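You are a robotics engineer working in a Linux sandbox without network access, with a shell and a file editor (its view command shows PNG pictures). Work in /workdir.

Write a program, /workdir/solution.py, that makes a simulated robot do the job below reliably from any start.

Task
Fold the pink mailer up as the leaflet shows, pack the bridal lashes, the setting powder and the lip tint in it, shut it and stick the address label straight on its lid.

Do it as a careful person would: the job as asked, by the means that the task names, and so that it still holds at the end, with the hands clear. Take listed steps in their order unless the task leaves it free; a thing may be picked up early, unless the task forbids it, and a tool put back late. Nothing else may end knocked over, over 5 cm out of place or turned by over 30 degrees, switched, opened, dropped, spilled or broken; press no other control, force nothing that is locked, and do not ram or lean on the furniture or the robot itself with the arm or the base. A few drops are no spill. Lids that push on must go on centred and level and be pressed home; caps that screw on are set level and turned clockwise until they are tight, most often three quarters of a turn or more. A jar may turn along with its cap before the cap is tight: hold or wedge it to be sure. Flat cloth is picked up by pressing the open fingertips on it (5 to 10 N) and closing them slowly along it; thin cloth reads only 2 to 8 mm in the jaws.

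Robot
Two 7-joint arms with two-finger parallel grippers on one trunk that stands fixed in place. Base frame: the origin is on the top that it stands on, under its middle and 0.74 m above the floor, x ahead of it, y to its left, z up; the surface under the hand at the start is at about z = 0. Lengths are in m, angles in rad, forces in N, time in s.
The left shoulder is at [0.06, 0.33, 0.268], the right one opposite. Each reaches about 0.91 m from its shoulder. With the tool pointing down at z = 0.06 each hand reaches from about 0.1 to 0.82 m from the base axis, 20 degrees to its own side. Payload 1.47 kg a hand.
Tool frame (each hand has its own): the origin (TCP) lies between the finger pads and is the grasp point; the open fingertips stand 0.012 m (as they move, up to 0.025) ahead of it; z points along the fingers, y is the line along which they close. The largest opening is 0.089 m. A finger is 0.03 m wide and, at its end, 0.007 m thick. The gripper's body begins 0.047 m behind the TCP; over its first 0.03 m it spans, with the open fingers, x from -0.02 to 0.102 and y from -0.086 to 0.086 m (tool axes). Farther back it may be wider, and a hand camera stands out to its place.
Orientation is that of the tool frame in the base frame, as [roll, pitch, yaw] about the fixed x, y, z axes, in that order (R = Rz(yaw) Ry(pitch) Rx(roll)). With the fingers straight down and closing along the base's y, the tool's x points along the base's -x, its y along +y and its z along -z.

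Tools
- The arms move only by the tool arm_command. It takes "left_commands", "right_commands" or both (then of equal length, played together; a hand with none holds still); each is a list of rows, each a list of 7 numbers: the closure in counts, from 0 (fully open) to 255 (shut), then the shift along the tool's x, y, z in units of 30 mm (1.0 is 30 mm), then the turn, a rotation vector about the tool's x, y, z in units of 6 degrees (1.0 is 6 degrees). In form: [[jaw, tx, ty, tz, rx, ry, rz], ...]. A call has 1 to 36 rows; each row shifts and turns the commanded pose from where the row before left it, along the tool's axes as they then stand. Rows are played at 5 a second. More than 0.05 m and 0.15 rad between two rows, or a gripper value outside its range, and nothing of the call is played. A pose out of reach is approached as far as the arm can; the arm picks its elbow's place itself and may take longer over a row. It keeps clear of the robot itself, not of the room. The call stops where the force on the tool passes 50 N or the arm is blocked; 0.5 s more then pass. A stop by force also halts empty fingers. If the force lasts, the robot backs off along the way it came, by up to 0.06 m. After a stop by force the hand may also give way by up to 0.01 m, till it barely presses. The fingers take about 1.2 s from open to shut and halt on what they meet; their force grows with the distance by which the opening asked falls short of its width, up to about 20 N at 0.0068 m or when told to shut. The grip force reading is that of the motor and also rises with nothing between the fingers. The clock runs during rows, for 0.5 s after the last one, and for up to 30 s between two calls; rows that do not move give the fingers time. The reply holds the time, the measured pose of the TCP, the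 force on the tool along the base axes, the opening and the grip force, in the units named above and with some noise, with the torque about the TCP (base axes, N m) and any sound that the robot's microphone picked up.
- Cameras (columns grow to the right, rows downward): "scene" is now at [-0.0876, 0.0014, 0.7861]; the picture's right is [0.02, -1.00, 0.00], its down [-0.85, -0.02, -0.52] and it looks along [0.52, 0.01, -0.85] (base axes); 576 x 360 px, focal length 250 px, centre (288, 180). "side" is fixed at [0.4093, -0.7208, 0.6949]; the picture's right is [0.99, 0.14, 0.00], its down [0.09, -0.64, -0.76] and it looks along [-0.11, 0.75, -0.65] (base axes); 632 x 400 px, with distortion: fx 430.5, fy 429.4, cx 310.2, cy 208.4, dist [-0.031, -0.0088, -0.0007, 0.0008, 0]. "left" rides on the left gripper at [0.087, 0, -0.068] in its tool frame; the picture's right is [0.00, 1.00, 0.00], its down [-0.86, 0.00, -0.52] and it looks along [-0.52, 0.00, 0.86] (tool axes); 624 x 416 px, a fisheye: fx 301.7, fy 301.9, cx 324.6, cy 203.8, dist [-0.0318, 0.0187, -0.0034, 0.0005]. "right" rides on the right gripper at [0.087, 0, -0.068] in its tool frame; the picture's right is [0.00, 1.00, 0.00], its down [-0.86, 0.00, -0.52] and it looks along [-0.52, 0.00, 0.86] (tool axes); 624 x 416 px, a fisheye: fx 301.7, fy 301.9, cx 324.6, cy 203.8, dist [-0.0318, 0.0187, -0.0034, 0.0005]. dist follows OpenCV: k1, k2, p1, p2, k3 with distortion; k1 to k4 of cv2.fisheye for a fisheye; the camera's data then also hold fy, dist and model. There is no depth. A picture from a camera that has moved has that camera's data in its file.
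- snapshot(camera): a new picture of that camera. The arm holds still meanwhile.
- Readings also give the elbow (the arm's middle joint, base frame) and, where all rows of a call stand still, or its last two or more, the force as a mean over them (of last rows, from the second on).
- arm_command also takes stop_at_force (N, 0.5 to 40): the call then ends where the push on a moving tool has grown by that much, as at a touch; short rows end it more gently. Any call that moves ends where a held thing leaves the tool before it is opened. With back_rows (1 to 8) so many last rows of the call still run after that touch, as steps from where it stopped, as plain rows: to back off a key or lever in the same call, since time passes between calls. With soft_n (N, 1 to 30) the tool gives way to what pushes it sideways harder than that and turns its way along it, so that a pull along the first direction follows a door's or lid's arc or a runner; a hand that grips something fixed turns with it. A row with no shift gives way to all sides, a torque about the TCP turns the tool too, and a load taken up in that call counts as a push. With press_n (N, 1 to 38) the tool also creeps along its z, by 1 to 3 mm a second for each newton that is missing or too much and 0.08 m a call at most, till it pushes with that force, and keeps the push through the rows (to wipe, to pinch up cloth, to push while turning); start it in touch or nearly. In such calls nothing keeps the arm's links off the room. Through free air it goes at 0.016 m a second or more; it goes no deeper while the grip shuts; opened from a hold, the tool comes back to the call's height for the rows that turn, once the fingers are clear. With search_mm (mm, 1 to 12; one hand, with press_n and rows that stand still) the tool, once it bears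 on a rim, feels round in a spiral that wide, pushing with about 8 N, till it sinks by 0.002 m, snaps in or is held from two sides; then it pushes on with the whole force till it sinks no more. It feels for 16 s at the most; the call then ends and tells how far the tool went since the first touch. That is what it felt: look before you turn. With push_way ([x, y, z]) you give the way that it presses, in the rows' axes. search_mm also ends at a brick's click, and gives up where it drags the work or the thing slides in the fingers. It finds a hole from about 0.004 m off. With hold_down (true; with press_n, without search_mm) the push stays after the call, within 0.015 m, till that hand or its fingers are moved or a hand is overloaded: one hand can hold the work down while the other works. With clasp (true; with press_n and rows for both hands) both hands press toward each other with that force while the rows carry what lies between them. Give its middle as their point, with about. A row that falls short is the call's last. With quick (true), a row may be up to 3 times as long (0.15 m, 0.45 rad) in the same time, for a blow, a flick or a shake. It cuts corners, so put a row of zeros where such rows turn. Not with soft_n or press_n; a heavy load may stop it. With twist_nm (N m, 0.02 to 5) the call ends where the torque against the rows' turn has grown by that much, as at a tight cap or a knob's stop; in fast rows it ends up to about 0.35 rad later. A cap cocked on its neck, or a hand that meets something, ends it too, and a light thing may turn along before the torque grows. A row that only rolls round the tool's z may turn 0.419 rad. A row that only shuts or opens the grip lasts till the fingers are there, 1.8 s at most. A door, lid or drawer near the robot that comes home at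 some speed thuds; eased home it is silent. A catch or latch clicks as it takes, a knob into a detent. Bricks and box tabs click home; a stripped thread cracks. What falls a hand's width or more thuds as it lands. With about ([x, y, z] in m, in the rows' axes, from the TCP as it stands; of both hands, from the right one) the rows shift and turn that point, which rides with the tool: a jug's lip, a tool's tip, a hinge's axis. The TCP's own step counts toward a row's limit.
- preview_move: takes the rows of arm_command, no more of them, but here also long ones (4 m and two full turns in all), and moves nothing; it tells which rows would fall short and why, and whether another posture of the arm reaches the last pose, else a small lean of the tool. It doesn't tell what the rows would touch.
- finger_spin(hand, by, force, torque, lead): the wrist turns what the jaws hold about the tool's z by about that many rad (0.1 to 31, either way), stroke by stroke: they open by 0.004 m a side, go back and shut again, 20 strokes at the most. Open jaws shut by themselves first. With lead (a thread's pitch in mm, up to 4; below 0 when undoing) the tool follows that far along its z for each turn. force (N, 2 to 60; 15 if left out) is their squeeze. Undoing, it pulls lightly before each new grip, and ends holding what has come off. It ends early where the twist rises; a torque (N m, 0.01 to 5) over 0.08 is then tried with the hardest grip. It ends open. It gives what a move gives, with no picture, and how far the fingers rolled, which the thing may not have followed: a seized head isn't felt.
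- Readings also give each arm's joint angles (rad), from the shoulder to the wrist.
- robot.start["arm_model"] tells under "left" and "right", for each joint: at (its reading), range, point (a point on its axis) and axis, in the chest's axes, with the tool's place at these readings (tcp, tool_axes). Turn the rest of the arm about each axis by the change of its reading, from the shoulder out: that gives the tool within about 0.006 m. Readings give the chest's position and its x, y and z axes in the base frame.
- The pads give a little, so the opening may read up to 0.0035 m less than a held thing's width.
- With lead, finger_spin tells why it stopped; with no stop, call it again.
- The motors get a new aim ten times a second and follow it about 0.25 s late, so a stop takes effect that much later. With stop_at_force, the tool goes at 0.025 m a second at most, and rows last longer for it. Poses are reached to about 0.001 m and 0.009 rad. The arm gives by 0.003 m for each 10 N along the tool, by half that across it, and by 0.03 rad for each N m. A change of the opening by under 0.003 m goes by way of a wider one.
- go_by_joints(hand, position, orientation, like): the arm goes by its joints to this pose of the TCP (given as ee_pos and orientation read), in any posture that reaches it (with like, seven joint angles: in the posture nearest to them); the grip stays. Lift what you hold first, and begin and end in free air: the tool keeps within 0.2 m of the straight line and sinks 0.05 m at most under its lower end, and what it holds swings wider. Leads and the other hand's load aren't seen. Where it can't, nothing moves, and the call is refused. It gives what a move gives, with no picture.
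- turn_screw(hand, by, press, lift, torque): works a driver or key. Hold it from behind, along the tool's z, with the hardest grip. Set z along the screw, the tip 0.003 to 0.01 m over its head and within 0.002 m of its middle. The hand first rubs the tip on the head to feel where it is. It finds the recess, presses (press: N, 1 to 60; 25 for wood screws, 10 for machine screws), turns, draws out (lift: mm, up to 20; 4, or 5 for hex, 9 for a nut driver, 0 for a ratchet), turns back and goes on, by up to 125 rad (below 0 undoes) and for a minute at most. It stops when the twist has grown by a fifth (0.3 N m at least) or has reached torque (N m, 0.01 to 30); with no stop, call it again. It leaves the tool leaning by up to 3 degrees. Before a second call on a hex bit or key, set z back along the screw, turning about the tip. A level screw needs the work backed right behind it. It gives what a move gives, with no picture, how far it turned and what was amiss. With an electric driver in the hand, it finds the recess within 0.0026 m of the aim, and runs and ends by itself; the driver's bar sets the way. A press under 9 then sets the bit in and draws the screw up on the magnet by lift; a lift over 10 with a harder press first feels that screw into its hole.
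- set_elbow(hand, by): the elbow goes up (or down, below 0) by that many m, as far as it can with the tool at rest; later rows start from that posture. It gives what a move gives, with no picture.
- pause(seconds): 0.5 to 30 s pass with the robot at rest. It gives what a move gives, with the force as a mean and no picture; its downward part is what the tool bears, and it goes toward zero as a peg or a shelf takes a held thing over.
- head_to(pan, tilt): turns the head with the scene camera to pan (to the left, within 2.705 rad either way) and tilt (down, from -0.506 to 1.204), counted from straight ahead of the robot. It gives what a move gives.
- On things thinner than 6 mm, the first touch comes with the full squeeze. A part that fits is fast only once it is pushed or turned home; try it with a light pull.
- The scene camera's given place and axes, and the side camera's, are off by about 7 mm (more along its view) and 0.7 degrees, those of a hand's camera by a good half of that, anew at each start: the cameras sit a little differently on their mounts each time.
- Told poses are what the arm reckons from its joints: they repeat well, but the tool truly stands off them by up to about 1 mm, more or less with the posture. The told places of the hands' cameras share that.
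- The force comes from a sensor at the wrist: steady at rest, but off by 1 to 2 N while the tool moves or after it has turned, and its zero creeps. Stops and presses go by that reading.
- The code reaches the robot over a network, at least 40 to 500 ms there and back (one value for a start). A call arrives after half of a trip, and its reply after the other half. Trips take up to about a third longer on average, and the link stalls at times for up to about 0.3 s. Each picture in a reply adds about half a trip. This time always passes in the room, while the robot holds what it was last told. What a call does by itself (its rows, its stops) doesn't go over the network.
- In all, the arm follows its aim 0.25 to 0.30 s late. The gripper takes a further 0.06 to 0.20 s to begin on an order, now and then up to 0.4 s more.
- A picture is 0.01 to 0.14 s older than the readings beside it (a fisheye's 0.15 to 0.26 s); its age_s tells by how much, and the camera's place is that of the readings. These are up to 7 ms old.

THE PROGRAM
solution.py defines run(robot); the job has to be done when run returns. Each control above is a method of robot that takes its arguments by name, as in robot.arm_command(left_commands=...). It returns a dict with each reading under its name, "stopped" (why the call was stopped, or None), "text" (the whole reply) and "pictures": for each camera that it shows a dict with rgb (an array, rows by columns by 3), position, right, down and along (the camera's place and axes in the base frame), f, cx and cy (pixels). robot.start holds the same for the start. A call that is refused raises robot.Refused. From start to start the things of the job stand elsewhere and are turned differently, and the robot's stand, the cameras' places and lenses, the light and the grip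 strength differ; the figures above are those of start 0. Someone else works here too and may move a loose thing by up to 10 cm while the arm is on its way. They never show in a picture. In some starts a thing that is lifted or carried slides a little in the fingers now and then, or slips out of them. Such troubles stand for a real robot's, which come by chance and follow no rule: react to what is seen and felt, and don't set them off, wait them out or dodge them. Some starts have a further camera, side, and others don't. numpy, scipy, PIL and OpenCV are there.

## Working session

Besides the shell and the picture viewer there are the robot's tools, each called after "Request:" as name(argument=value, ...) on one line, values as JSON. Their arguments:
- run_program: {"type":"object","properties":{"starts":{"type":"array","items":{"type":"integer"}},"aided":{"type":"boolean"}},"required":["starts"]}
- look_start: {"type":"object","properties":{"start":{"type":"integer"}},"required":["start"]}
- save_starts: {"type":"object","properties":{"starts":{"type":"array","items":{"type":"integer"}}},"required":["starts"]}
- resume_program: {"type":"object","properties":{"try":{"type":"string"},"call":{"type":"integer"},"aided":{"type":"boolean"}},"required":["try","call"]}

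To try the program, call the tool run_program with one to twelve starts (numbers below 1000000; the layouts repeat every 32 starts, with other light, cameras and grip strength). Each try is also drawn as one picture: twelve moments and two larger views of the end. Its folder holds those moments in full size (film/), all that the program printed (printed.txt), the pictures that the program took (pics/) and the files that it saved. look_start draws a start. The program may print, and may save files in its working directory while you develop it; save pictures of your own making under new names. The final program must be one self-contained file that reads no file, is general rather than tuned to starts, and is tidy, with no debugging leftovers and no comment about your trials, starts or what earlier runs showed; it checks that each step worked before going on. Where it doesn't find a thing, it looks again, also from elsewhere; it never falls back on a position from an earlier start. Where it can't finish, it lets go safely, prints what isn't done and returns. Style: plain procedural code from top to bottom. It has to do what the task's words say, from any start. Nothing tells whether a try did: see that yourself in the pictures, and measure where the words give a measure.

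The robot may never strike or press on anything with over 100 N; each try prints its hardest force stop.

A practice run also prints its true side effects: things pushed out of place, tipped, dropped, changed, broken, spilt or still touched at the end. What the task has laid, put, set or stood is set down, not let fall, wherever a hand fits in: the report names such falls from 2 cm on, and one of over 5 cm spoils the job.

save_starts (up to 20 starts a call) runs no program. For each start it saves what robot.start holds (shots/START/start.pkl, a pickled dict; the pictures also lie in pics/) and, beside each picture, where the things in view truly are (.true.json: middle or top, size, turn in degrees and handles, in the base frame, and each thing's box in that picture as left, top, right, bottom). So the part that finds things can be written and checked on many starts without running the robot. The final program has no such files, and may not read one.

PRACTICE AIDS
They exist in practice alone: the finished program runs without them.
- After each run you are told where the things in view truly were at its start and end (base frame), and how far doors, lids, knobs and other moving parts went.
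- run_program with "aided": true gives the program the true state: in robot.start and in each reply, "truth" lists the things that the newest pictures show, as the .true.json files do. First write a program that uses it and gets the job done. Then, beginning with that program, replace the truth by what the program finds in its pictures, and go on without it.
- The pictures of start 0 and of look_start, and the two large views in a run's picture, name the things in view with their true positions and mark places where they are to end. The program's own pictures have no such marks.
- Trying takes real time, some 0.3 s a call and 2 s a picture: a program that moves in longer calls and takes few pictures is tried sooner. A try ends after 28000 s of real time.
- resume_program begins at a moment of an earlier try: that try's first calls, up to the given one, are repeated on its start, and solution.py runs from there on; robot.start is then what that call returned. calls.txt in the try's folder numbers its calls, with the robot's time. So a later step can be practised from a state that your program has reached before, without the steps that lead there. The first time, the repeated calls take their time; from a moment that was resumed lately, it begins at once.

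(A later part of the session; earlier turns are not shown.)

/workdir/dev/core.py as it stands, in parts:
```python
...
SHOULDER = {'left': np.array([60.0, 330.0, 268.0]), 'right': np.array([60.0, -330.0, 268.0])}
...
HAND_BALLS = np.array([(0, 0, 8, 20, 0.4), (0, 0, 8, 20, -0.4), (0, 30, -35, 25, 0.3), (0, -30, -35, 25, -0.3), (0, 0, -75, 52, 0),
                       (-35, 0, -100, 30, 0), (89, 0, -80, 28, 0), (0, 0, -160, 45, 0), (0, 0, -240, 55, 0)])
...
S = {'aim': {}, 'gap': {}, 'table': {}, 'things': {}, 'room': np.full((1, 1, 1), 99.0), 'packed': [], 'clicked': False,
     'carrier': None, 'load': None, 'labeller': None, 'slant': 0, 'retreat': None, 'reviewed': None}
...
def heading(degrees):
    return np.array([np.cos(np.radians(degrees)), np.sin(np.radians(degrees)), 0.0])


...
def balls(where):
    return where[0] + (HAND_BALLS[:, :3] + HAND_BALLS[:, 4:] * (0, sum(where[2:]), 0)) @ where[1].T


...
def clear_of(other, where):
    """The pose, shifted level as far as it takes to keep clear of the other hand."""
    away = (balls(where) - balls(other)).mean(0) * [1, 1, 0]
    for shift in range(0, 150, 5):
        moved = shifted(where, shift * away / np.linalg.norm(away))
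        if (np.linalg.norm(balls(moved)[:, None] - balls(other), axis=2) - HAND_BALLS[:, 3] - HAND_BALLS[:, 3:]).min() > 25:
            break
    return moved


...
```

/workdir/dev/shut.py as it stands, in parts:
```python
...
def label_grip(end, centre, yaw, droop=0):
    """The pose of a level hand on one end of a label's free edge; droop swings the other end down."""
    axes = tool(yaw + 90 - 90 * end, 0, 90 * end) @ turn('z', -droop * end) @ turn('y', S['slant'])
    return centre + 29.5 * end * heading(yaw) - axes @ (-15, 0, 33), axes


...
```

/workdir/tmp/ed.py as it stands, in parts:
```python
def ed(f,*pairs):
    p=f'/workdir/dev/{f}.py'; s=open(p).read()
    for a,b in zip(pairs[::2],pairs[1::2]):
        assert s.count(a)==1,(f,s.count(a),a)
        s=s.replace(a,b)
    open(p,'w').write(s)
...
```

```bash
cd /workdir; cat dev/shut.py dev/main.py
```

```text
# ---------------------------------------------------------------- packing

def sight(name):
    """Looks at a thing from close by with the nearer hand. Tells that hand, and the thing's top centre and yaw."""
    for swing in (0, 40, -40):
        hand, centre = nearer_hand(name), S['things'][name][0]
        out = (centre - SHOULDER[hand]) * [1, 1, 0]
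        radial = np.clip(bearing(out), *((-55, 100) if hand == 'left' else (-100, 55)))
        stand = SHOULDER[hand] * [1, 1, 0] + max(np.linalg.norm(out), 225) * heading(radial) + 190 * UP
        park(partner(hand), (min if hand == 'left' else max)(stand[1], M['y']))
        travel({hand: (stand, tool(radial + swing), OPEN)})
        straighten(hand)
        found = find(look(hand), name, TOP[name], centre)
        if found:
            S['things'][name] = found
            return hand, *found
    search([name], look('scene'))
    return nearer_hand(name), *S['things'][name]


def grip_for(hand, name, top, yaw):
    """The most upright grip across an item that the arm can reach: its pitch and pose."""
    radial = bearing(top - SHOULDER[hand])
    length, width, height = SIZE[name]
    for pitch in sorted(range(-36, 37, 3), key=abs):
        for quarter in (0, 90) if length == width else (0,):
            axes = tool(radial + wrap(yaw + quarter - radial, 180), pitch)
            lift = 3 + 16 * np.sin(np.radians(abs(pitch))) - height
            grip = top + lift * UP - ahead(width) * axes[:, 2], axes
            if spare_reach(hand, wrist(grip)) > 6:
                return pitch, grip
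    raise Failed(f'the {name} is out of reach')


def set_down(hand, where, width):
    move({hand: [shifted(where, 75 * UP), shifted(where, 8 * UP)]})
    expect(opening(hand) > width - 6, 'it slipped out of the fingers')
    move({hand: [shifted(where, -0.5 * UP)]}, step=3)
    S['load'] = None
    move({hand: [(*S['aim'][hand], width + 8), shifted(S['aim'][hand], 90 * UP)]})


def pick_up(name):
    """Grips an item, after a last look from just above it. Tells the hand, its pitch, and the item's top centre in the tool's frame."""
    width = SIZE[name][1]
    hand, top, yaw = sight(name)
    for _ in range(3):
        travel({hand: (*shifted(grip_for(hand, name, top, yaw)[1], 35 * UP), OPEN)}, 0)
        views, before = look(hand), top
        top, yaw = S['things'][name] = find(views, name, TOP[name], top) or (top, yaw)
        expect(shows(*views, name, top), 'it is no longer there')
        if np.linalg.norm(top - before) < 11:
            top = (top + before) / 2
            break
    pitch, grip = grip_for(hand, name, top, yaw)
    move({hand: [(*S['aim'][hand], width + 24), shifted(grip, 25 * UP), grip, (*grip, 0)]})
    expect(abs(opening(hand) - width) < 7, 'the fingers missed it')
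    S['load'] = hand, grip, width
    return hand, pitch, grip[1].T @ (top - grip[0])


def pack(name):
    """Lays an item in the middle of the mailer, on top of those already in it."""
    length, width, height = SIZE[name]
    hand, place = nearer_hand(name), (0, 4, 3 + height + sum(SIZE[other][2] for other in S['packed']))

    def ease(where):
        return hand_margin(hand, [where], mailer_place())

    def inside(pitch, spot=(0, 0, 5)):
        return max((at(place, tool(azimuth, pitch), spot) for azimuth in ((-90,) if length == width else (0, 180))), key=ease)

    pitch = grip_for(hand, name, *S['things'][name])[0]
    if ease(inside(pitch)) < 6:
        grip_front(side_of(S['carrier'] or hand))
        make_room([(side_of(hand), [inside(pitch)])])
    release()
    review('lid')
    hand, pitch, spot = pick_up(name)
    travel({hand: shifted(inside(pitch, spot), (100 - place[2]) * UP)}, 185)
    held = find(look(hand), name, 100, to_base(place))
    slid = np.clip((held[0] - to_base((0, 4, 100))) @ S['aim'][hand][1][:, 0], -25, 25) if held else 0
    set_down(hand, inside(pitch, spot + (slid * (abs(slid) > 8), 0, 0)), width)
    move({hand: [(*shifted(S['aim'][hand], 30 * UP), OPEN)]})
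    view, = look(hand)
    expect(shows(view, name, to_base(place)) or from_above(view, view['pink'], to_base(place), width / 2, 2).mean() < 0.6,
           'it is not seen in the mailer')
    S['packed'].append(name)


# ---------------------------------------------------------------- shutting

def lid_hinge():
    return BACK_CREASE + turn('x', M['back']) @ (0, 68.9, 0)


def fold_wing(side):
    """Sweeps a wing of the open lid round with one finger and pinches it flat against the lid till it sets."""
    worker = hand_on(side)

    def finger(out, forward, gap):
        slope = M['back'] + M['lid']
        point = lid_hinge() + turn('x', slope - 90) @ (side * (82 + out), -forward, 52)
        return (*at(point, turn('x', slope - 82) @ outward(side, -45), (-16, side * gap / 2, ahead(gap))), gap)

    def sweeping():
        return [finger(*p) for p in ((95, -30, 56), (49, -30, 56), (49, -6, 56), (45, 31, 60), (33, 52, 68), (17, 61, 72), (0, 62, 74),
                                     (-15, 52, 66), (-26, 39, 54), (-32, 29, 40), (-34, 20, 25), (-34, 9, 8), (-34, 5, 0))]

    grip_front(-side)
    make_room([(side, sweeping())])
    start, *way = sweeping()
    travel({worker: start})
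    move({worker: way})
    wait(3)
    pinched = opening(worker)
    move({worker: way[-3:3:-1] + [finger(60, 61, 72)]})
    settle(worker)
    expect(pinched > 6, 'the wing was not caught')
    M['wing', side] = 100
    review('lid')


def bend_tuck(side):
    """Pinches the tuck flap and pushes the lid back under it till its crease sets."""
    worker = hand_on(side)

    def pinch(slope, upright):
        attitude = turn('x', upright - 90)
        return at(lid_hinge() + turn('x', slope) @ (20 * side, 99.7, 0) + attitude @ (0, 0, 30), attitude @ outward(side, -15))

    grip_front(-side)
    make_room([(side, [pinch(M['back'] + M['lid'], 85), pinch(35, 107), pinch(12, 129)])], bends=[{'lid': 12 - M['back'], 'tuck': 115}])
    way = [pinch(*p) for p in np.linspace((M['back'] + M['lid'], 85), (12, 129), 6)]
    travel({worker: (*shifted(way[0], mailer_axes() @ (0, 18, 50)), 80)})
    move({worker: [shifted(way[0], mailer_axes() @ (0, 18, 0)), (*way[0], 0)]})
    expect(opening(worker) > 1.5, 'the tuck flap was not caught')
    move({worker: way[1:]})
    wait(7)
    expect(opening(worker) > 1.5, 'the tuck flap slipped out of the fingers')
    move({worker: [pinch(30, 124), pinch(48, 119)]})
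    let_go(worker, 50, 50)
    nudge(worker, mailer_axes() @ (110 * side, 0, 20))
    M.update(lid=-39, tuck=66)


def close_lid(side):
    """One hand holds a side wall down; the other lays the lid over, steers the tuck flap in, presses it home and rights the back wall."""
    holder, worker = hand_on(-side), hand_on(side)

    def on_wall():
        return at((-89 * side, 8, 78), outward(-side, -19), (-16, 0, ahead(50)))

    def tip_at(y, z, lean=0):
        return at((0, y, z), outward(side, -8, lean), (16, 0, 25))

    def on_lid(angle, above=3):
        return tip_at(*((0, 55, 70.4) + turn('x', angle) @ (0, 84, -above))[1:])

    review('lid')
    if M['lid'] < 0:
        grip_front(side)
        make_room([(side, [tip_at(160, 112), tip_at(-74, 130, 12)]), (-side, [on_wall()])], [(0, -45), (-95 * side, -20)])
    travel({holder: (*on_wall(), 50)})
    hold(holder, push=22)
    release()
    travel({worker: (*tip_at(160, 112), 0)})
    move({worker: [tip_at(125, 130), tip_at(95, 147), on_lid(90, 7), on_lid(110, 6), on_lid(130, 5), on_lid(150), on_lid(174)]})
    wait(8)
    move({worker: [on_lid(150), on_lid(130, 8), tip_at(-50, 150, 12), tip_at(-74, 130, 12)]})
    move({worker: [tip_at(y, z, 12) for y, z in ((-64, 110), (-55, 104), (-45, 101), (-41, 98), (-41, 86), (-41, 74))]}, step=8)
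    move({worker: [tip_at(-62, 85, 10), tip_at(-52, 135), tip_at(-10, 135)]})
    move({worker: [tip_at(-12, 110), tip_at(-24, 92), tip_at(-33, 78), tip_at(-37, 72), tip_at(-39, 69)]}, step=12)
    wait(3)
    let_up(worker, 30)
    move({worker: [tip_at(72, 100), tip_at(72, 58), tip_at(62, 58), tip_at(55, 58), tip_at(55, 58), tip_at(72, 58), tip_at(72, 110)]})
    park(worker, height=220)
    let_up(holder)
    M.update({'back': 90, 'lid': 90, 'tuck': 90, ('wing', 1): 90, ('wing', -1): 90})
    review('lid')
    expect(M['lid'] > 84, 'the lid does not stay shut')


# ---------------------------------------------------------------- labelling

def label_grip(end, centre, yaw, droop=0):
    """The pose of a level hand on one end of a label's free edge; droop swings the other end down."""
    axes = tool(yaw + 90 - 90 * end, 0, 90 * end) @ turn('z', -droop * end) @ turn('y', S['slant'])
    return centre + 29.5 * end * heading(yaw) - axes @ (-15, 0, 33), axes


def over_lid(end, height):
    return label_grip(end, to_base((0, 4, 72 + height)), M['yaw'], 10)


def on_label(side, x, z, gap=20):
    """The pose of the hand on that side with its fingertips on the label's middle line."""
    return (*at((x * side, 4, z), outward(side), (0, 0, ahead(20))), gap)


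def present_lid():
    """Slides the shut mailer between both hands to where a level hand can get over its lid, and presses its sides home again."""
    holder = nearer_hand(LABEL)
    end, sides = LEFTWARD[holder], {hand: side_of(hand) for hand in HANDS}

    def at_sides(x, z, gap=50):
        return {hand: (*at((side * x, 0, z), outward(sides['right'])), gap) for hand, side in sides.items()}

    def both(*stations, step=45):
        move({hand: [at_sides(*station)[hand] for station in stations] for hand in HANDS}, step=step)

    review()
    held = over_lid(end, 22)
    needs = [(holder, [held, shifted(held, -50 * held[1][:, 2]), shifted(held, 30 * held[1][:, 0])]),
             (partner(holder), [on_label(-end, 48, 72)])]
    path = way_to_room(at_sides(121, 35), needs, [(-60, -30), (60, -30)], facing=90 if holder == 'left' else 40) or [mailer_place()]
    travel(at_sides(123, 35))
    both((108.5, 35), step=4)
    slide(HANDS, path)
    both((123, 35), (123, 100), (97, 100, 0), (97, 80, 0))
    both((97, 64, 0), step=3)
    wait(3)
    both((97, 100, 0), (123, 105, 0))
    # The hands go back together, since the turn may have crossed the arms.
    move(along(HANDS, path[::-1]))
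    review('lid')


def take_label():
    """Peels the label off its feeder from one end."""
    if S['labeller']:
        return
    hand, centre, yaw = sight(LABEL)
    end, stand = LEFTWARD[hand], S['aim'][hand]
    # Beside the arm's own base the hand comes in at a slant.
    S['slant'] = 8 * (np.linalg.norm((centre + 130 * end * heading(yaw) - SHOULDER[hand])[:2]) < 25)
    grip = label_grip(end, centre, yaw)
    aside = 35 * heading(yaw - 90) if np.linalg.norm(wrist(grip) - SHOULDER[hand]) < 610 else 26 * end * heading(yaw)
    travel({hand: (*shifted(grip, aside), 20)}, 160)
    move({hand: [grip, (*grip, 0)]})
    way = [label_grip(end, centre + rise * UP, yaw, droop) for rise, droop in ((0.5, 4), (1, 8), (2, 12), (3, 16), (5, 20), (40, 20))]
    move({hand: way}, step=5)
    move({hand: [label_grip(end, centre + aside + 70 * UP, yaw)]})
    S['labeller'] = hand
    travel({hand: stand}, 160)
    left_behind = find(look(hand), LABEL, TOP[LABEL], centre)
    if left_behind and np.linalg.norm(left_behind[0] - centre) < 25:
        S['labeller'] = None
    expect(S['labeller'], 'it stayed on its feeder')


def label_line(hand, height):
    """Looks how far the label over the lid is off the lid's middle line, and by how many degrees it is turned."""
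    side = LEFTWARD[hand]
    travel({hand: on_label(side, 35, 160, OPEN)})
    points = max((to_mailer(points) for points in patches(*look(hand), LABEL, height)), default=np.zeros((0, 3)),
                 key=lambda points: (abs(points[:, :2]) < 45).all(1).sum())
    expect(len(points) > 2000, 'the label is not seen over the lid')
    along = (side * points[:, 0]).max() - side * points[:, 0]
    slope, offset = np.polyfit(*points[(along > 9) & (along < 52), :2].T, 1)
    return offset, np.degrees(np.arctan(slope))


def lay_label():
    """One hand holds the label straight over the lid, and the other presses its free end on."""
    holder = S['labeller']
    expect(holder, 'it is no longer in the fingers')
    presser, end = partner(holder), LEFTWARD[holder]
    travel({holder: over_lid(end, 45)}, 170)
    offset, skew = label_line(presser, 100)
    held = shifted(swung(over_lid(end, 22), (0, offset, 0), 'z', -skew), mailer_axes() @ (0, np.clip(4 - offset, -10, 0), 0))
    move({holder: [shifted(held, 23 * UP), held]}, step=6)
    move({presser: [on_label(-end, 48, 80)]})
    move({presser: [on_label(-end, 48, 70)] * 2}, step=2)
    held, S['labeller'] = shifted(held, 4 * UP), None
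    move({holder: [(*held, 8), shifted(held, mailer_axes() @ (25 * end, 0, 0))]}, step=5)
    nudge(holder, mailer_axes() @ (80 * end, -20, 40))
    let_up(presser, 25)


def press_label():
    presser = partner(nearer_hand(LABEL))
    side = LEFTWARD[presser]
    park(partner(presser))
    travel({presser: on_label(side, 25, 97)}, 0)
    for x in (25, 0, -28):
        move({presser: [on_label(side, x, 97), on_label(side, x, 78)]})
        move({presser: [on_label(side, x, 69)] * 2}, step=3)
        move({presser: [on_label(side, x, 97)]})
    offset, skew = label_line(presser, 72)
    expect(abs(offset) < 20 and abs(skew) < 6, 'it does not lie straight on the lid')


# ---------------------------------------------------------------- the job

def withdraw():
    """Backs out of a stopped move, puts back what a hand carries, lets go of the mailer and takes both hands up and aside."""
    load, S['load'], S['carrier'] = S['load'], None, None
    if S['retreat']:
        play(S['retreat'])
    if load and opening(load[0]) > 10:
        travel({load[0]: shifted(load[1], 75 * UP)})
        set_down(*load)
    for hand in HANDS:
        where = pose(hand)
        if where[0][2] < 240 and hand != S['labeller']:
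            play({hand: [(*where, max(opening(hand), 24)), shifted(where, 20 * UP - 30 * where[1][:, 2])]})
    for hand in HANDS:
        park(hand, height=260)


def attempt(aim, step, *arguments):
    """Runs a step, up to three times. Tells whether it worked."""
    for _ in range(3):
        try:
            step(*arguments)
            return True
        except (Failed, S['robot'].Refused) as trouble:
            print(f'Trying to {aim}: {trouble}.')
        with suppress(Failed, S['robot'].Refused):
            withdraw()
    return False


def plan():
    """The steps of the job. Which wall is creased first depends on whether the lid lies toward the robot or away from it."""
    if hand_on(1) == 'left':
        side = -1
        creasing = [('raise the front wall', raise_front, -side), ('crease the back wall', lever_back, side)]
    else:
        side = side_of(HANDS[int(M['y'] < 0)])
        creasing = [('crease the back wall', lift_lid, side), ('crease the front wall', lever_front, side),
                    ('raise the front wall', raise_front, -side)]
    return [*creasing, ('raise the back wall', push_back, side), ('lock one side', make_side, side), ('lock the other side', make_side, -side),
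            *[(f'pack the {name}', pack, name) for name in (POWDER, LASHES, TINT)],
            ('fold one wing', fold_wing, side), ('fold the other wing', fold_wing, -side), ('bend the tuck flap', bend_tuck, -side),
            ('shut the lid', close_lid, side), ('make room for the label', present_lid), ('take the label', take_label),
            ('lay the label on', lay_label), ('press the label down', press_label)]


def run(robot):
    S['robot'] = robot
    note(robot.start)
    settle(*HANDS)
    S['gap'] = {hand: opening(hand) for hand in HANDS}
    if not attempt('find the things', survey):
        print('Nothing is done.')
        return
    steps = plan()
    while steps and attempt(*steps[0]):
        steps.pop(0)
    S['labeller'] = None
    attempt('clear the hands', withdraw)
    print('Not done: ' + ', '.join(step[0] for step in steps) + '.' if steps else 'The mailer is folded, packed, shut and labelled.')
```

```bash
cd /workdir; grep -n HAND_BALLS dev/*.py | grep -v "^dev/core\|^dev/room"; cat tmp/dd.sh; cat tmp/a.py; cat dev/off.py | head -40; cat tmp/ed.py; cat dev/mk.py
```

```text
#!/bin/bash
# dd.sh LAYOUTS: dry runs, two at a time
cd /workdir; export OMP_NUM_THREADS=1 OPENBLAS_NUM_THREADS=1
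printf '%s\n' "$@" | xargs -P2 -I{} sh -c 'python3 dev/dry.py {} > tmp/dry_{}.txt 2>&1'
for l in "$@"; do grep -v "cpu" tmp/dry_$l.txt | cut -c1-${W:-520}; done
exec(open('/workdir/dev/off.py').read())
for c,y in (((22,-465),-110),((-3,-468),-106),((56,-494),-82),((24,-496),-73)):
    c=np.array([*c,76.]); print(np.linalg.norm((c-130*heading(y)-SHOULDER['right'])[:2]).round(),end=' ')
    for S['slant'] in (0,8,-8): print(np.linalg.norm((balls(label_grip(-1,c,y))-SHOULDER['right'])[:,:2],axis=1).round(),end=' ')
    print()
for S['slant'] in (0,8): print([balls(label_grip(e,np.zeros(3),0))[[6,8]].round() for e in (1,-1)])
import sys,glob,time; sys.path.insert(0,'/workdir/dev')
from vis import load, truth
for f in ('core','see'): exec(compile(open(f'/workdir/dev/{f}.py').read(), f, 'exec'))
np.set_printoptions(precision=1,suppress=True,linewidth=170)
def V(f): return view_of(f.split('_')[-1][:-4], load(f))
def overlay(views,out='/workdir/tmp/o.png',cols=3,sc=0.8):
    ims=[]
    for v in views:
        im=v['rgb'].copy(); im[v['known']==0]//=2
        s=np.uint8(silhouette(v,M)>0.5); im[(s-cv2.erode(s,np.ones((3,3))))>0]=(255,255,0)
        I=np.zeros((416,624,3),np.uint8); I[:im.shape[0],:im.shape[1]]=im[:416,:624]; ims.append(I)
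    while len(ims)%cols: ims.append(ims[0]*0)
    cv2.imwrite(out,cv2.resize(np.vstack([np.hstack(ims[k:k+cols]) for k in range(0,len(ims),cols)])[...,::-1],None,fx=sc,fy=sc,interpolation=cv2.INTER_AREA))
def ed(f,*pairs):
    p=f'/workdir/dev/{f}.py'; s=open(p).read()
    for a,b in zip(pairs[::2],pairs[1::2]):
        assert s.count(a)==1,(f,s.count(a),a)
        s=s.replace(a,b)
    open(p,'w').write(s)
def fn(f,name,text):
    import re
    p=f'/workdir/dev/{f}.py'; s=open(p).read()
    a=s.index(f'\ndef {name}(')+1; m=re.search(r'\n\n\n(?=\S)',s[a:]); b=a+m.start()+1 if m else len(s)
    open(p,'w').write(s[:a]+text.strip('\n')+'\n'+s[b:] if text else s[:a-2]+s[b:])
# usage: mk.py [final] [from=RUN_startS:aim] [stop=aim] [spy=f1,f2] [extra=file]
import sys,pickle,base64,glob,os,py_compile
os.chdir('/workdir'); o=dict((a.split('=',1)+[1])[:2] for a in sys.argv[1:])
s=''.join(open(f'dev/{f}.py').read() for f in ('core','see','room','fold','shut','main'))
if 'final' not in o:
    s=s.replace("    if margin[spans] > min(","    log('  room', where_from(3).split()[-1], fm(start, 0), fm([margin[spans]], 0), '->', fm(places[tuple(cells[0])], 0), fm([margin[tuple(cells[0])], cost[tuple(cells[0])]], 0))\n    if margin[spans] > min(")
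    s+=open('dev/dbg.py').read()
    if 'stop' in o: s+=f"STOP = {o['stop']!r}\n"
    if 'spy' in o: s+=f"SPY = {o['spy'].split(',')!r}\n"
    if 'slow' in o: s+=f"SLOW = {o['slow'].split(',')!r}\n"
    if 'extra' in o: s+=open(o['extra']).read()
    if 'from' in o:
        run,aim=o['from'].split(':'); st=[x for x in pickle.load(open(f'runs/{run}/log.pkl','rb'))[1] if x[0].startswith(aim)][0]
        calls=[l.split() for l in open(f'runs/{run}/calls.txt') if l[0].isdigit()]
        print('resume',run,'call',[c[0] for c in calls if float(c[1])<=st[1]+0.06 and c[3]!='snapshot'][-1],st[:2],[' '.join(c) for c in calls if abs(float(c[1])-st[1])<1.5])
        cams=['scene','left','right']+['side']*bool(glob.glob(f"runs/*_{run.split('_')[1]}/pics/*side.png"))
        s+=f"RESUME = ({st[0]!r}, {base64.b64encode(st[2])!r}, {cams!r})\n"
open('solution.py','w').write(s); py_compile.compile('solution.py',doraise=True)
```

```bash
cd /workdir; cat > tmp/e.py <<'E'
exec(open('tmp/ed.py').read())
ed('core',"HAND_BALLS[:, 3] - HAND_BALLS[:, 3:])","HAND_BALLS[:, 3] - HAND_BALLS[:, 3:4])")
E
python3 tmp/e.py
cat > tmp/a.py <<'E'
exec(open('/workdir/dev/off.py').read())
for f in ('room','fold','shut'): exec(open(f'/workdir/dev/{f}.py').read())
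for c,y in (((22,-465),-110),((-3,-468),-106),((56,-494),-82),((24,-496),-73)):
    c=np.array([*c,76.]); print(np.linalg.norm((c-130*heading(y)-SHOULDER['right'])[:2]).round(),end=' ')
    for S['slant'] in (0,8,-8): print(np.linalg.norm((balls(label_grip(-1,c,y))-SHOULDER['right'])[:,:2],axis=1).round(),end=' ')
    print()
for S['slant'] in (0,8): print([balls(label_grip(e,np.zeros(3),0))[[6,8]].round() for e in (1,-1)])
E
python3 tmp/a.py; grep -i -A12 "take the label" runs/101_start41/log.txt | cut -c1-260 | head -50
```

```text
14.0 [ 96.  96. 111. 111. 136. 179. 103. 206. 279.] [100. 100. 120. 120. 148. 190. 118. 220. 294.] [ 93.  93. 102. 102. 124. 167.  87. 191. 264.] 
30.0 [116. 116. 139. 139. 168. 210. 137. 240. 314.] [120. 120. 147. 147. 179. 219. 153. 253. 328.] [112. 112. 130. 130. 156. 199. 120. 226. 299.] 
42.0 [128. 128. 151. 151. 179. 221. 143. 249. 322.] [132. 132. 159. 159. 190. 231. 160. 263. 337.] [124. 124. 142. 142. 167. 209. 125. 234. 306.] 
85.0 [150. 150. 183. 183. 217. 257. 197. 295. 371.] [154. 154. 190. 190. 226. 264. 212. 306. 383.] [146. 146. 176. 176. 208. 248. 180. 283. 357.] 
[array([[ 134., -113.,    0.],
       [  44., -273.,    0.]]), array([[-134., -113.,    0.],
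       [ -45., -273.,    0.]])]
[array([[ 117., -126.,    0.],
       [   6., -272.,    0.]]), array([[-117., -126.,    0.],
       [  -6., -272.,    0.]])]
# take the label t916.5
  elbow t922 right -42,-94,-39,167,-46,98,48 -> -62,-81,-30,170,-34,83,33
  REFUSED go_by_joints it found no way there; nothing moved straighten:300 sight:1108 take_label:1325 <module>:74
  find addres ('23,-467,251', '0.5,-2.3,0.6,0')
   ! t928 right hand out of reach, approached as far as the arm can: row 11 (row 11: the arm would meet the robot's body; short by 0.003 m and 0.052 rad) travel:283 take_label:1329
  FAIL an arm could not get to its place travel:285 take_label:1329
  at fail t928 L(126,214,234)F(1,-1,0)o88.4 R(-485,-265,139)F(0,-1,0)o19.5 fw=89/90 bw=91/90 l=91/93 rlw=100/90 d=-0.6,0.3,-0.1
  elbow t942 right -51,-88,-36,169,-42,91,42 -> -52,-87,-36,169,-41,91,41
  find addres ('23,-466,252', '1.1,-1.5,1.8,0')
   ! t954 right hand out of reach, approached as far as the arm can: row 1 (row 1: the arm would meet the robot's body; short by 0.004 m and 0.0 rad) take_label:1330 <module>:74
  FAIL a hand was stopped on its way take_label:1330 <module>:74
  at fail t954 L(126,214,234)F(1,-1,0)o88.4 R(-411,-198,77)F(0,0,-1)o19.9 fw=89/90 bw=91/90 l=91/93 rlw=100/90
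   ! t963 right hand out of reach, approached as far as the arm can: row 24 (row 24: the arm would meet the robot's body; short by 0.02 m and 0.035 rad) | stopped in row 24 (right hand): the arm was blocked (ar travel:283 park:581
```

```bash
cd /workdir; python3 dev/mk.py; time W=400 tmp/dd.sh 9 11 23 30
```

```text
9 edge inf t708 lift_l[168,-146,-94:6] lever_[268,-76,-104:12] push_b[238,-76,-119:6] fold_e[318,124,-89:3]{r0.5j73 r0.4j74 r0.0room5} right_[288,54,-134:12] raise_[358,114,-104:13] fold_e[358,114,-99:12] raise_[428,214,-109:11] fold_w[308,74,-104:12] fold_w[318,74,-89:13] bend_t[328,84,-99:14] close_[6] presen[268,-36,31:12] 
     l.bend_t140:j5=171,jump=94 l.bend_t143:j3=282,j4=180,jump=451 l.let_go16:j3=1593,j4=1015,j5=1373,j7=2192,jump=2504
11 edge inf t716 lift_l[146,-144,-89:1]{l1.0reach1 r0.1room2 card7} lever_[256,-84,-104:3]{card4 r2.0reach4 r4.0room9} push_b[216,-74,-119:-1]{card-1 r0.18room1 r3.0tw5} fold_e[296,116,-94:0]{r0.6reach-0 r0.5j70 r0.0room0} right_[286,56,-134:13] raise_[356,126,-104:12] fold_e[346,136,-104:12] raise_[406,256,-104:12] fold_w[286,36,-104:11] fold_w[8] bend_t[346,176,-89:14] close_[246,-34,-84:12] pre
     l.bend_t140:jump=62 l.bend_t143:jump=75
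23 edge inf t710 lift_l[162,-149,-93:3]{l1.0reach4 r0.1room4 r2.0room5} lever_[242,-79,-108:0]{r1.0room-1 card1 r2.0reach3} push_b[222,-79,-123:0]{r0.18room-0 card0 r3.0tw3} fold_e[302,121,-98:-1]{r0.5j7-1 r0.4j7-1 r0.6reach2} right_[222,-19,-128:12] raise_[352,201,-103:11] fold_e[12] raise_[9] pack[342,201,-93:12] fold_w[292,11,-103:11] fold_w[302,21,-93:12] bend_t[342,191,-88:11] close_[232,-29,
     r.grip_f44:j4=178 r.make_r173:j4=178 l.raise_321:j4=178 l.raise_325:j4=178 l.roll_s349:j7=199 l.bend_t140:jump=57 l.bend_t143:jump=72
30 edge 485 t513 lever_[369,-34,83:12] push_b[389,-14,78:12] fold_e[439,36,83:14] right_[14] raise_[14] fold_e[429,-64,68:13] raise_[14] fold_w[449,-94,93:12] fold_w[449,-154,83:13] bend_t[14] close_[419,-154,88:14] presen[329,-64,108:13] 
    
real	1m47.775s
user	3m9.476s
sys	0m13.854s
```

```bash
cd /workdir; grep -A22 "^# bend the tuck" runs/101_start26/log.txt | cut -c1-240 | head -40; python3 dev/mk.py "from=101_start26:shut the lid" "stop=make room" slow=close_lid; sed -n 1,200p dev/dbg.py | grep -n "SLOW\|SPY" 
```

```text
# bend the tuck flap t550.1
  room bend_tuck:1226 455,-7,75 14 -> 455,-7,80 14,2
# shut the lid t574.5
  loc t578 (454,-7,75) fw=89/90 bw=88/86 d=0.4,1.3,0.4 b0.2 0s
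  room close_lid:1256 454,-7,75 -14 -> 424,-7,90 14,7
  loc t583 (425,-6,89) fw=89/90 bw=88/86 d=0,0.6,0.7 b0.1 0s
   ! t619 stopped in row 4 (left hand): the held thing left the tool close_lid:1266 <module>:74
  loc t633 (391,-11,73) tf=68/90 llw=102/90 rlw=100/90 d=-0.1,0.5,1.5 b0.8 1s
  FAIL the lid does not stay shut close_lid:1273 <module>:74
  at fail t633 L(245,68,235)F(0,1,1)o88.8 R(-230,-83,235)F(0,1,1)o88.4 tf=68/90 llw=102/90 rlw=100/90 d=-0.1,0.5,1.5
   ! t667 stopped in row 4 (left hand): the held thing left the tool close_lid:1266 <module>:74
  loc t681 (354,-7,56) l=49/39 tf=68/90 llw=102/90 rlw=100/90 d=-0.3,0.2,-0.4 b1.2 1s
  FAIL the lid does not stay shut close_lid:1273 <module>:74
  at fail t681 L(224,106,236)F(0,1,1)o88.8 R(-192,-169,235)F(0,1,1)o88.8 l=49/39 tf=68/90 llw=102/90 rlw=100/90 d=-0.3,0.2,-0.4
   ! t727 stopped in row 1 (left hand): the held thing left the tool let_up:320 close_lid:1270
  loc t730 (354,-6,56) fw=88/90 l=92/93 llw=102/90 rlw=100/90 d=-0.8,0,-0.4 b0.8 1s
# make room for the label t730.2
  room <module>:74 354,-6,56 -125 -> 294,54,86 14,16
  loc t767 (296,54,86) l=92/93 tf=87/90 liw=86/90 llw=102/90 rlw=100/90 d=0.4,-0.7,-0.2 b0.2 0s
# take the label t767.3
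  find addres ('345,364,78', '1.2,-1.3,0,0')
  find addres None
# lay the label on t792.1
resume 101_start26 call 308 ('shut the lid', 574.5) ['308 574.5 s arm_command']
4:T = {}; FRESH = set(); STATES = []; LOG = []; RESUME = None; STOP = None; SPY = ()
70:SLOW = ()
72:    if not options and where_from(1).split(':')[0] in SLOW and len(ways) == 1 and len(*ways.values()) > 1:
83:    if any(n + ':' in at_ for n in SPY): snap('side' if 'side' in CAMS else 'scene'); check(at_.split()[0])
```

```bash
cd /workdir; sed -n 1,140p dev/dbg.py; cat tmp/p.py
```

```text
import sys, pickle, traceback, time, zlib, base64
np.set_printoptions(suppress=True, precision=1, linewidth=170)
T = {}; FRESH = set(); STATES = []; LOG = []; RESUME = None; STOP = None; SPY = ()
def log(*a, end='\n'):
    with open('log.txt', 'a') as f: f.write(' '.join(map(str, a)) + end)
def fm(v, d=1): return ','.join(f'{round(float(x), d) + 0:g}' for x in v)
def short(n): return ''.join(w[0] for w in n.split())
def where_from(k=4):
    f = sys._getframe(1); names = []
    while f:
        if f.f_code.co_name not in ('play', 'move', 'expect', 'call', 'nudge', 'attempt', 'run'): names.append(f'{f.f_code.co_name}:{f.f_lineno}')
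        f = f.f_back
    return ' '.join(names[:k])
def take(r):
    for t in r.get('truth') or []:
        n = t['name'].replace('pink mailer ', ''); T[n] = t; FRESH.add(n)
class Proxy:
    def __init__(s, r): s.r = r; s.start = r.start; s.Refused = r.Refused
    def __getattr__(s, n):
        def call(**k):
            try: r = getattr(s.r, n)(**k)
            except s.Refused as e: log('  REFUSED', n, e, where_from()); raise
            if n != 'snapshot': FRESH.clear()
            take(r)
            if n == 'set_elbow': log('  elbow', f"t{r['time_s']:.0f}", k['hand'], fm(np.degrees(S['reply'][k['hand'] + '_joint angles']), 0), '->', fm(np.degrees(r[k['hand'] + '_joint angles']), 0))
            odd = [l for l in r.get('text', '').split('\n') if any(w in l for w in ('out of reach', 'limit', 'blocked', 'heard', 'stopped in')) and 'stop_at_force' not in k and n != 'set_elbow']
            if odd: log(f"   ! t{r.get('time_s', 0):.0f}", ' | '.join(odd).replace('; the commanded pose is now the measured one', '')[:200], where_from(2))
            return r
        return call
def snap(*cams):
    for c in cams:
        if c in CAMS: S['robot'].snapshot(camera=c)
def tip(h, spot=TIP):
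    p, R = pose(h); return to_mailer(p + R @ np.array(spot, float))
NAMES = {'front wall': 'front', 'back wall': 'back', 'lid': 'lid', 'tuck flap': 'tuck',
         **{f'{w} {a}': (b, s) for w, s in (('left', -1), ('right', 1)) for a, b in (('front ear', 'front ear'), ('back ear', 'back ear'), ('outer wall', 'outer'), ('wall top', 'top'), ('inner wall', 'inner'), ('lid wing', 'wing'))}}
def state():
    s = ' '.join(f"{short(n)}={T[n]['now']:.0f}/{M[k]:.0f}" for n, k in NAMES.items() if n in FRESH and (abs(T[n]['now'] - M[k]) > 3.5 or isinstance(k, str) and abs(M[k]) > 3))
    if 'pink mailer' in FRESH:
        m = T['pink mailer']; s += f" d={fm(to_mailer(1000 * np.array(m['centre']))[:2])},{wrap(m['yaw'] - M['yaw']):.1f}" + (f" tilt={m['tilt']}" if m['tilt'] else '')
    return s
def check(tag='', hands=HANDS):
    log(f"  {tag} t{S['reply']['time_s']:.0f}", *[f"{h[0].upper()}({fm(tip(h), 0)})F({fm(force(h) @ mailer_axes(), 0)})o{opening(h):.1f}" for h in hands], state())
_locate, _expect, _attempt, _play, _run, _find, _bare, _plan, _survey = locate, expect, attempt, play, run, find, bareness, plan, survey
def bareness(v):
    S['bare'] = _bare(v); return S['bare']
def locate(*c):
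    t = time.process_time(); before = dict(M)
    try: _locate(*c)
    finally:
        log(f"  loc t{S['reply']['time_s']:.0f} ({fm([M['x'], M['y'], M['yaw']], 0)})", state(), f"b{100 * S['bare']:.1f} {time.process_time() - t:.0f}s")
        LOG.append(dict(kind='loc', t=S['reply']['time_s'], before=before, after=dict(M), creases=c, truth={n: T[n] for n in FRESH}))
def find(views, name, top, near=None):
    r = _find(views, name, top, near)
    log('  find', name[:6], r and (fm([*r[0][:2], r[1]], 0), name in T and fm([*(r[0] - 1000 * np.array(T[name]['centre']))[:2], wrap(r[1] - T[name]['yaw'], 90), T[name]['tilt']])))
    return r
_line = label_line
def label_line(*a):
    r = _line(*a); t = T.get(LABEL)
    log('  line', fm(r), t and (fm([*to_mailer(1000 * np.array(t['centre'])), wrap(t['yaw'] - M['yaw'], 180), t['tilt']]), t['foot_top_z']), state()); return r
def expect(c, trouble):
    if not c: log('  FAIL', trouble, where_from(2)); snap('scene', 'side'); check('at fail')
    _expect(c, trouble)
def attempt(aim, *a):
    if STOP and aim.startswith(STOP): snap('scene', 'side'); check('stop'); raise KeyboardInterrupt
    log(f"# {aim} t{S['reply']['time_s']:.1f}")
    STATES.append((aim, S['reply']['time_s'], zlib.compress(pickle.dumps(({k: (np.float16(np.minimum(v, 90)) if k == 'room' else v) for k, v in S.items() if k not in ('robot', 'reply', 'reviewed')}, dict(M))))))
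    return _attempt(aim, *a)
SLOW = ()
def play(ways, step=45.0, **options):
    if not options and where_from(1).split(':')[0] in SLOW and len(ways) == 1 and len(*ways.values()) > 1:
        (h, way), = ways.items()
        for w in way:
            if not _play({h: [w]}, step): return False
            snap('side' if 'side' in CAMS else 'scene', partner(h)); check(where_from(1), (h,))
        return True
    before = {h: (S['aim'][h], list(S['reply'][h + '_joint angles'])) for h in ways}
    ok = _play(ways, step, **options); at_ = where_from()
    for h, way in ways.items():
        LOG.append(dict(kind='play', hand=h, q0=before[h][1], q1=list(S['reply'][h + '_joint angles']), ok=ok, t=S['reply']['time_s'], F=force(h), at=at_, tip=tip(h), opening=opening(h),
                        path=[before[h][0]] + way))
    if any(n + ':' in at_ for n in SPY): snap('side' if 'side' in CAMS else 'scene'); check(at_.split()[0])
    return ok
def survey():
    if not RESUME: return _survey()
    s, m = pickle.loads(zlib.decompress(base64.b64decode(RESUME[1]))); S.update(s); S['room'] = S['room'].astype(float); M.update(m)
def plan():
    if RESUME: yaw, M['yaw'] = M['yaw'], (90 if np.isfinite(S['edge']) else -90)
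    steps = _plan()
    if RESUME: M['yaw'] = yaw
    while RESUME and not steps[0][0].startswith(RESUME[0]): steps.pop(0)
    return steps
def run(robot):
    global CAMS
    take(robot.start); CAMS = list(robot.start['pictures']) if not RESUME else RESUME[2]
    robot = Proxy(robot)
    if 'left_ee_pos' not in robot.start: robot.start = robot.pause(seconds=0.5)
    try: _run(robot)
    except KeyboardInterrupt: pass
    except Exception: log(traceback.format_exc()); raise
    finally: pickle.dump((LOG, STATES), open('log.pkl', 'wb'))
# p.py cols scale RUN:t0-t1:cams[:x0,y0,x1,y1] ...   montage of a run's pictures by time -> tmp/o.png
import sys,glob,os,cv2,numpy as np
def pics(run):
    ts=[float(l.split()[1]) for l in open(f'/workdir/runs/{run}/calls.txt') if l[0].isdigit() and 'snapshot' in l]
    fs=sorted((f for f in glob.glob(f'/workdir/runs/{run}/pics/*.png') if not os.path.basename(f).startswith('000_')),key=lambda f:int(os.path.basename(f).split('_')[0]))
    return list(zip(ts[-len(fs):],fs))
if __name__=='__main__':
    if os.path.exists('/workdir/tmp/o.png'): os.remove('/workdir/tmp/o.png')
    cols,sc=int(sys.argv[1]),float(sys.argv[2]); ims=[]
    for a in sys.argv[3:]:
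        run,span,cams,*crop=a.split(':'); t0,t1=map(float,span.split('-'))
        for t,f in pics(run):
            cam=f.split('_')[-1][:-4]
            if t0<=t<=t1 and cam in cams:
                im=cv2.imread(f)
                if crop: x0,y0,x1,y1=map(int,crop[0].split(',')); im=im[y0:y1,x0:x1]
                im=cv2.resize(im,None,fx=sc,fy=sc,interpolation=cv2.INTER_CUBIC if sc>1 else cv2.INTER_AREA)
                cv2.putText(im,f"{run.split('start')[1]} {t:.0f}s {os.path.basename(f)[:-4]}",(4,14),0,0.45,(0,255,255),1); ims.append(im)
    H=max(i.shape[0] for i in ims);W=max(i.shape[1] for i in ims); cols=min(cols,len(ims))
    M=np.zeros(((len(ims)+cols-1)//cols*H,cols*W,3),np.uint8)
    for k,i in enumerate(ims): M[k//cols*H:k//cols*H+i.shape[0],k%cols*W:k%cols*W+i.shape[1]]=i
    cv2.imwrite('/workdir/tmp/o.png',M); print(len(ims),M.shape)
```

Request:
resume_program(try="101_start26", call=308, aided=true)

```text
start 26: the program ran to its end; ended at 665 s after 129 calls; force stops 0; side effects: none; picture: runs/102_start26/film.png
truly, at the start (base frame, m): pink mailer middle [0.313, 0.026, 0.002], turned 116.0 degrees; bridal lashes middle [0.388, -0.291, 0.013], turned 90.0 degrees; pink mailer inside top [0.31, 0.025, 0.003], turned 116.0 degrees; setting powder middle [0.232, -0.291, 0.013], turned 90.0 degrees; lip tint middle [0.31, -0.291, 0.014], turned 90.0 degrees; address label middle [0.344, 0.365, 0.076], turned 78.0 degrees; order tray middle [0.308, -0.291, 0.006], turned 90.0 degrees; pink mailer left inner wall middle [0.403, -0.156, 0.002], turned to -0.0 degrees (shut 90.0, open 0.0); pink mailer left wall top middle [0.387, -0.123, 0.002], turned to -0.0 degrees (shut 90.0, open 0.0); pink mailer front wall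 middle [0.39, 0.064, 0.002], turned to 0.0 degrees (shut 90.0, open 0.0); pink mailer right front ear middle [0.34, 0.165, 0.002], turned to -0.0 degrees (shut 90.0, open 0.0); pink mailer left outer wall middle [0.37, -0.089, 0.002], turned to -0.0 degrees (shut 90.0, open 0.0); pink mailer left back ear middle [0.287, -0.112, 0.002], turned to 0.0 degrees (shut 90.0, open 0.0); pink mailer right outer wall middle [0.257, 0.141, 0.002], turned to -0.0 degrees (shut 90.0, open 0.0); pink mailer right wall top middle [0.24, 0.175, 0.002], turned to -0.0 degrees (shut 90.0, open 0.0); pink mailer left front ear middle [0.439, -0.038, 0.002], turned to -0.0 degrees (shut 90.0, open 0.0)
truly, at the end (base frame, m): address label middle [0.344, 0.365, 0.076], turned 78.0 degrees; pink mailer left wall top middle [0.434, -0.098, 0.071], turned to 88.5 degrees (shut 90.0, open 0.0); pink mailer right wall top middle [0.427, 0.083, 0.071], turned to 88.1 degrees (shut 90.0, open 0.0); order tray middle [0.308, -0.291, 0.006], turned 90.0 degrees; pink mailer left outer wall middle [0.434, -0.101, 0.036], turned to 89.6 degrees (shut 90.0, open 0.0); pink mailer right outer wall middle [0.427, 0.086, 0.036], turned to 89.6 degrees (shut 90.0, open 0.0); pink mailer left lid wing middle [0.432, -0.085, 0.044], turned to 100.1 degrees (shut 90.0, open 0.0); pink mailer left inner wall middle [0.434, -0.094, 0.037], turned to 90.9 degrees (shut 90.0, open 0.0); pink mailer right lid wing middle [0.426, 0.07, 0.044], turned to 100.1 degrees (shut 90.0, open 0.0); pink mailer right inner wall middle [0.427, 0.079, 0.037], turned to 91.3 degrees (shut 90.0, open 0.0); label feeder middle [0.285, 0.378, 0.038], turned 78.0 degrees; pink mailer lid middle [0.43, -0.007, 0.069], turned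 to 90.9 degrees (shut 90.0, open 0.0); pink mailer back wall middle [0.38, -0.009, 0.036], turned to 91.1 degrees (shut 90.0, open 0.0); pink mailer front wall middle [0.483, -0.005, 0.036], turned to 89.2 degrees (shut 90.0, open 0.0)
truly, parts that move: pink mailer left inner wall turns from 90 (shut) to 0 (open) degrees: -0 at the start, -0 to 102.1 on the way, 90.9 at the end; pink mailer left wall top turns from 90 (shut) to 0 (open) degrees: -0 at the start, -0 to 90.6 on the way, 88.5 at the end; pink mailer front wall turns from 90 (shut) to 0 (open) degrees: 0 at the start, 0 to 135.8 on the way, 89.2 at the end; pink mailer right front ear turns from 90 (shut) to 0 (open) degrees: -0 at the start, -2.4 to 165.4 on the way, 90 at the end; pink mailer left outer wall turns from 90 (shut) to 0 (open) degrees: -0 at the start, -0 to 90.4 on the way, 89.6 at the end; pink mailer left back ear turns from 90 (shut) to 0 (open) degrees: 0 at the start, -74.1 to 168.9 on the way, 89.5 at the end; pink mailer right outer wall turns from 90 (shut) to 0 (open) degrees: -0 at the start, -0 to 90.4 on the way, 89.6 at the end; pink mailer right wall top turns from 90 (shut) to 0 (open) degrees: -0 at the start, -0 to 88.9 on the way, 88.1 at the end
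```

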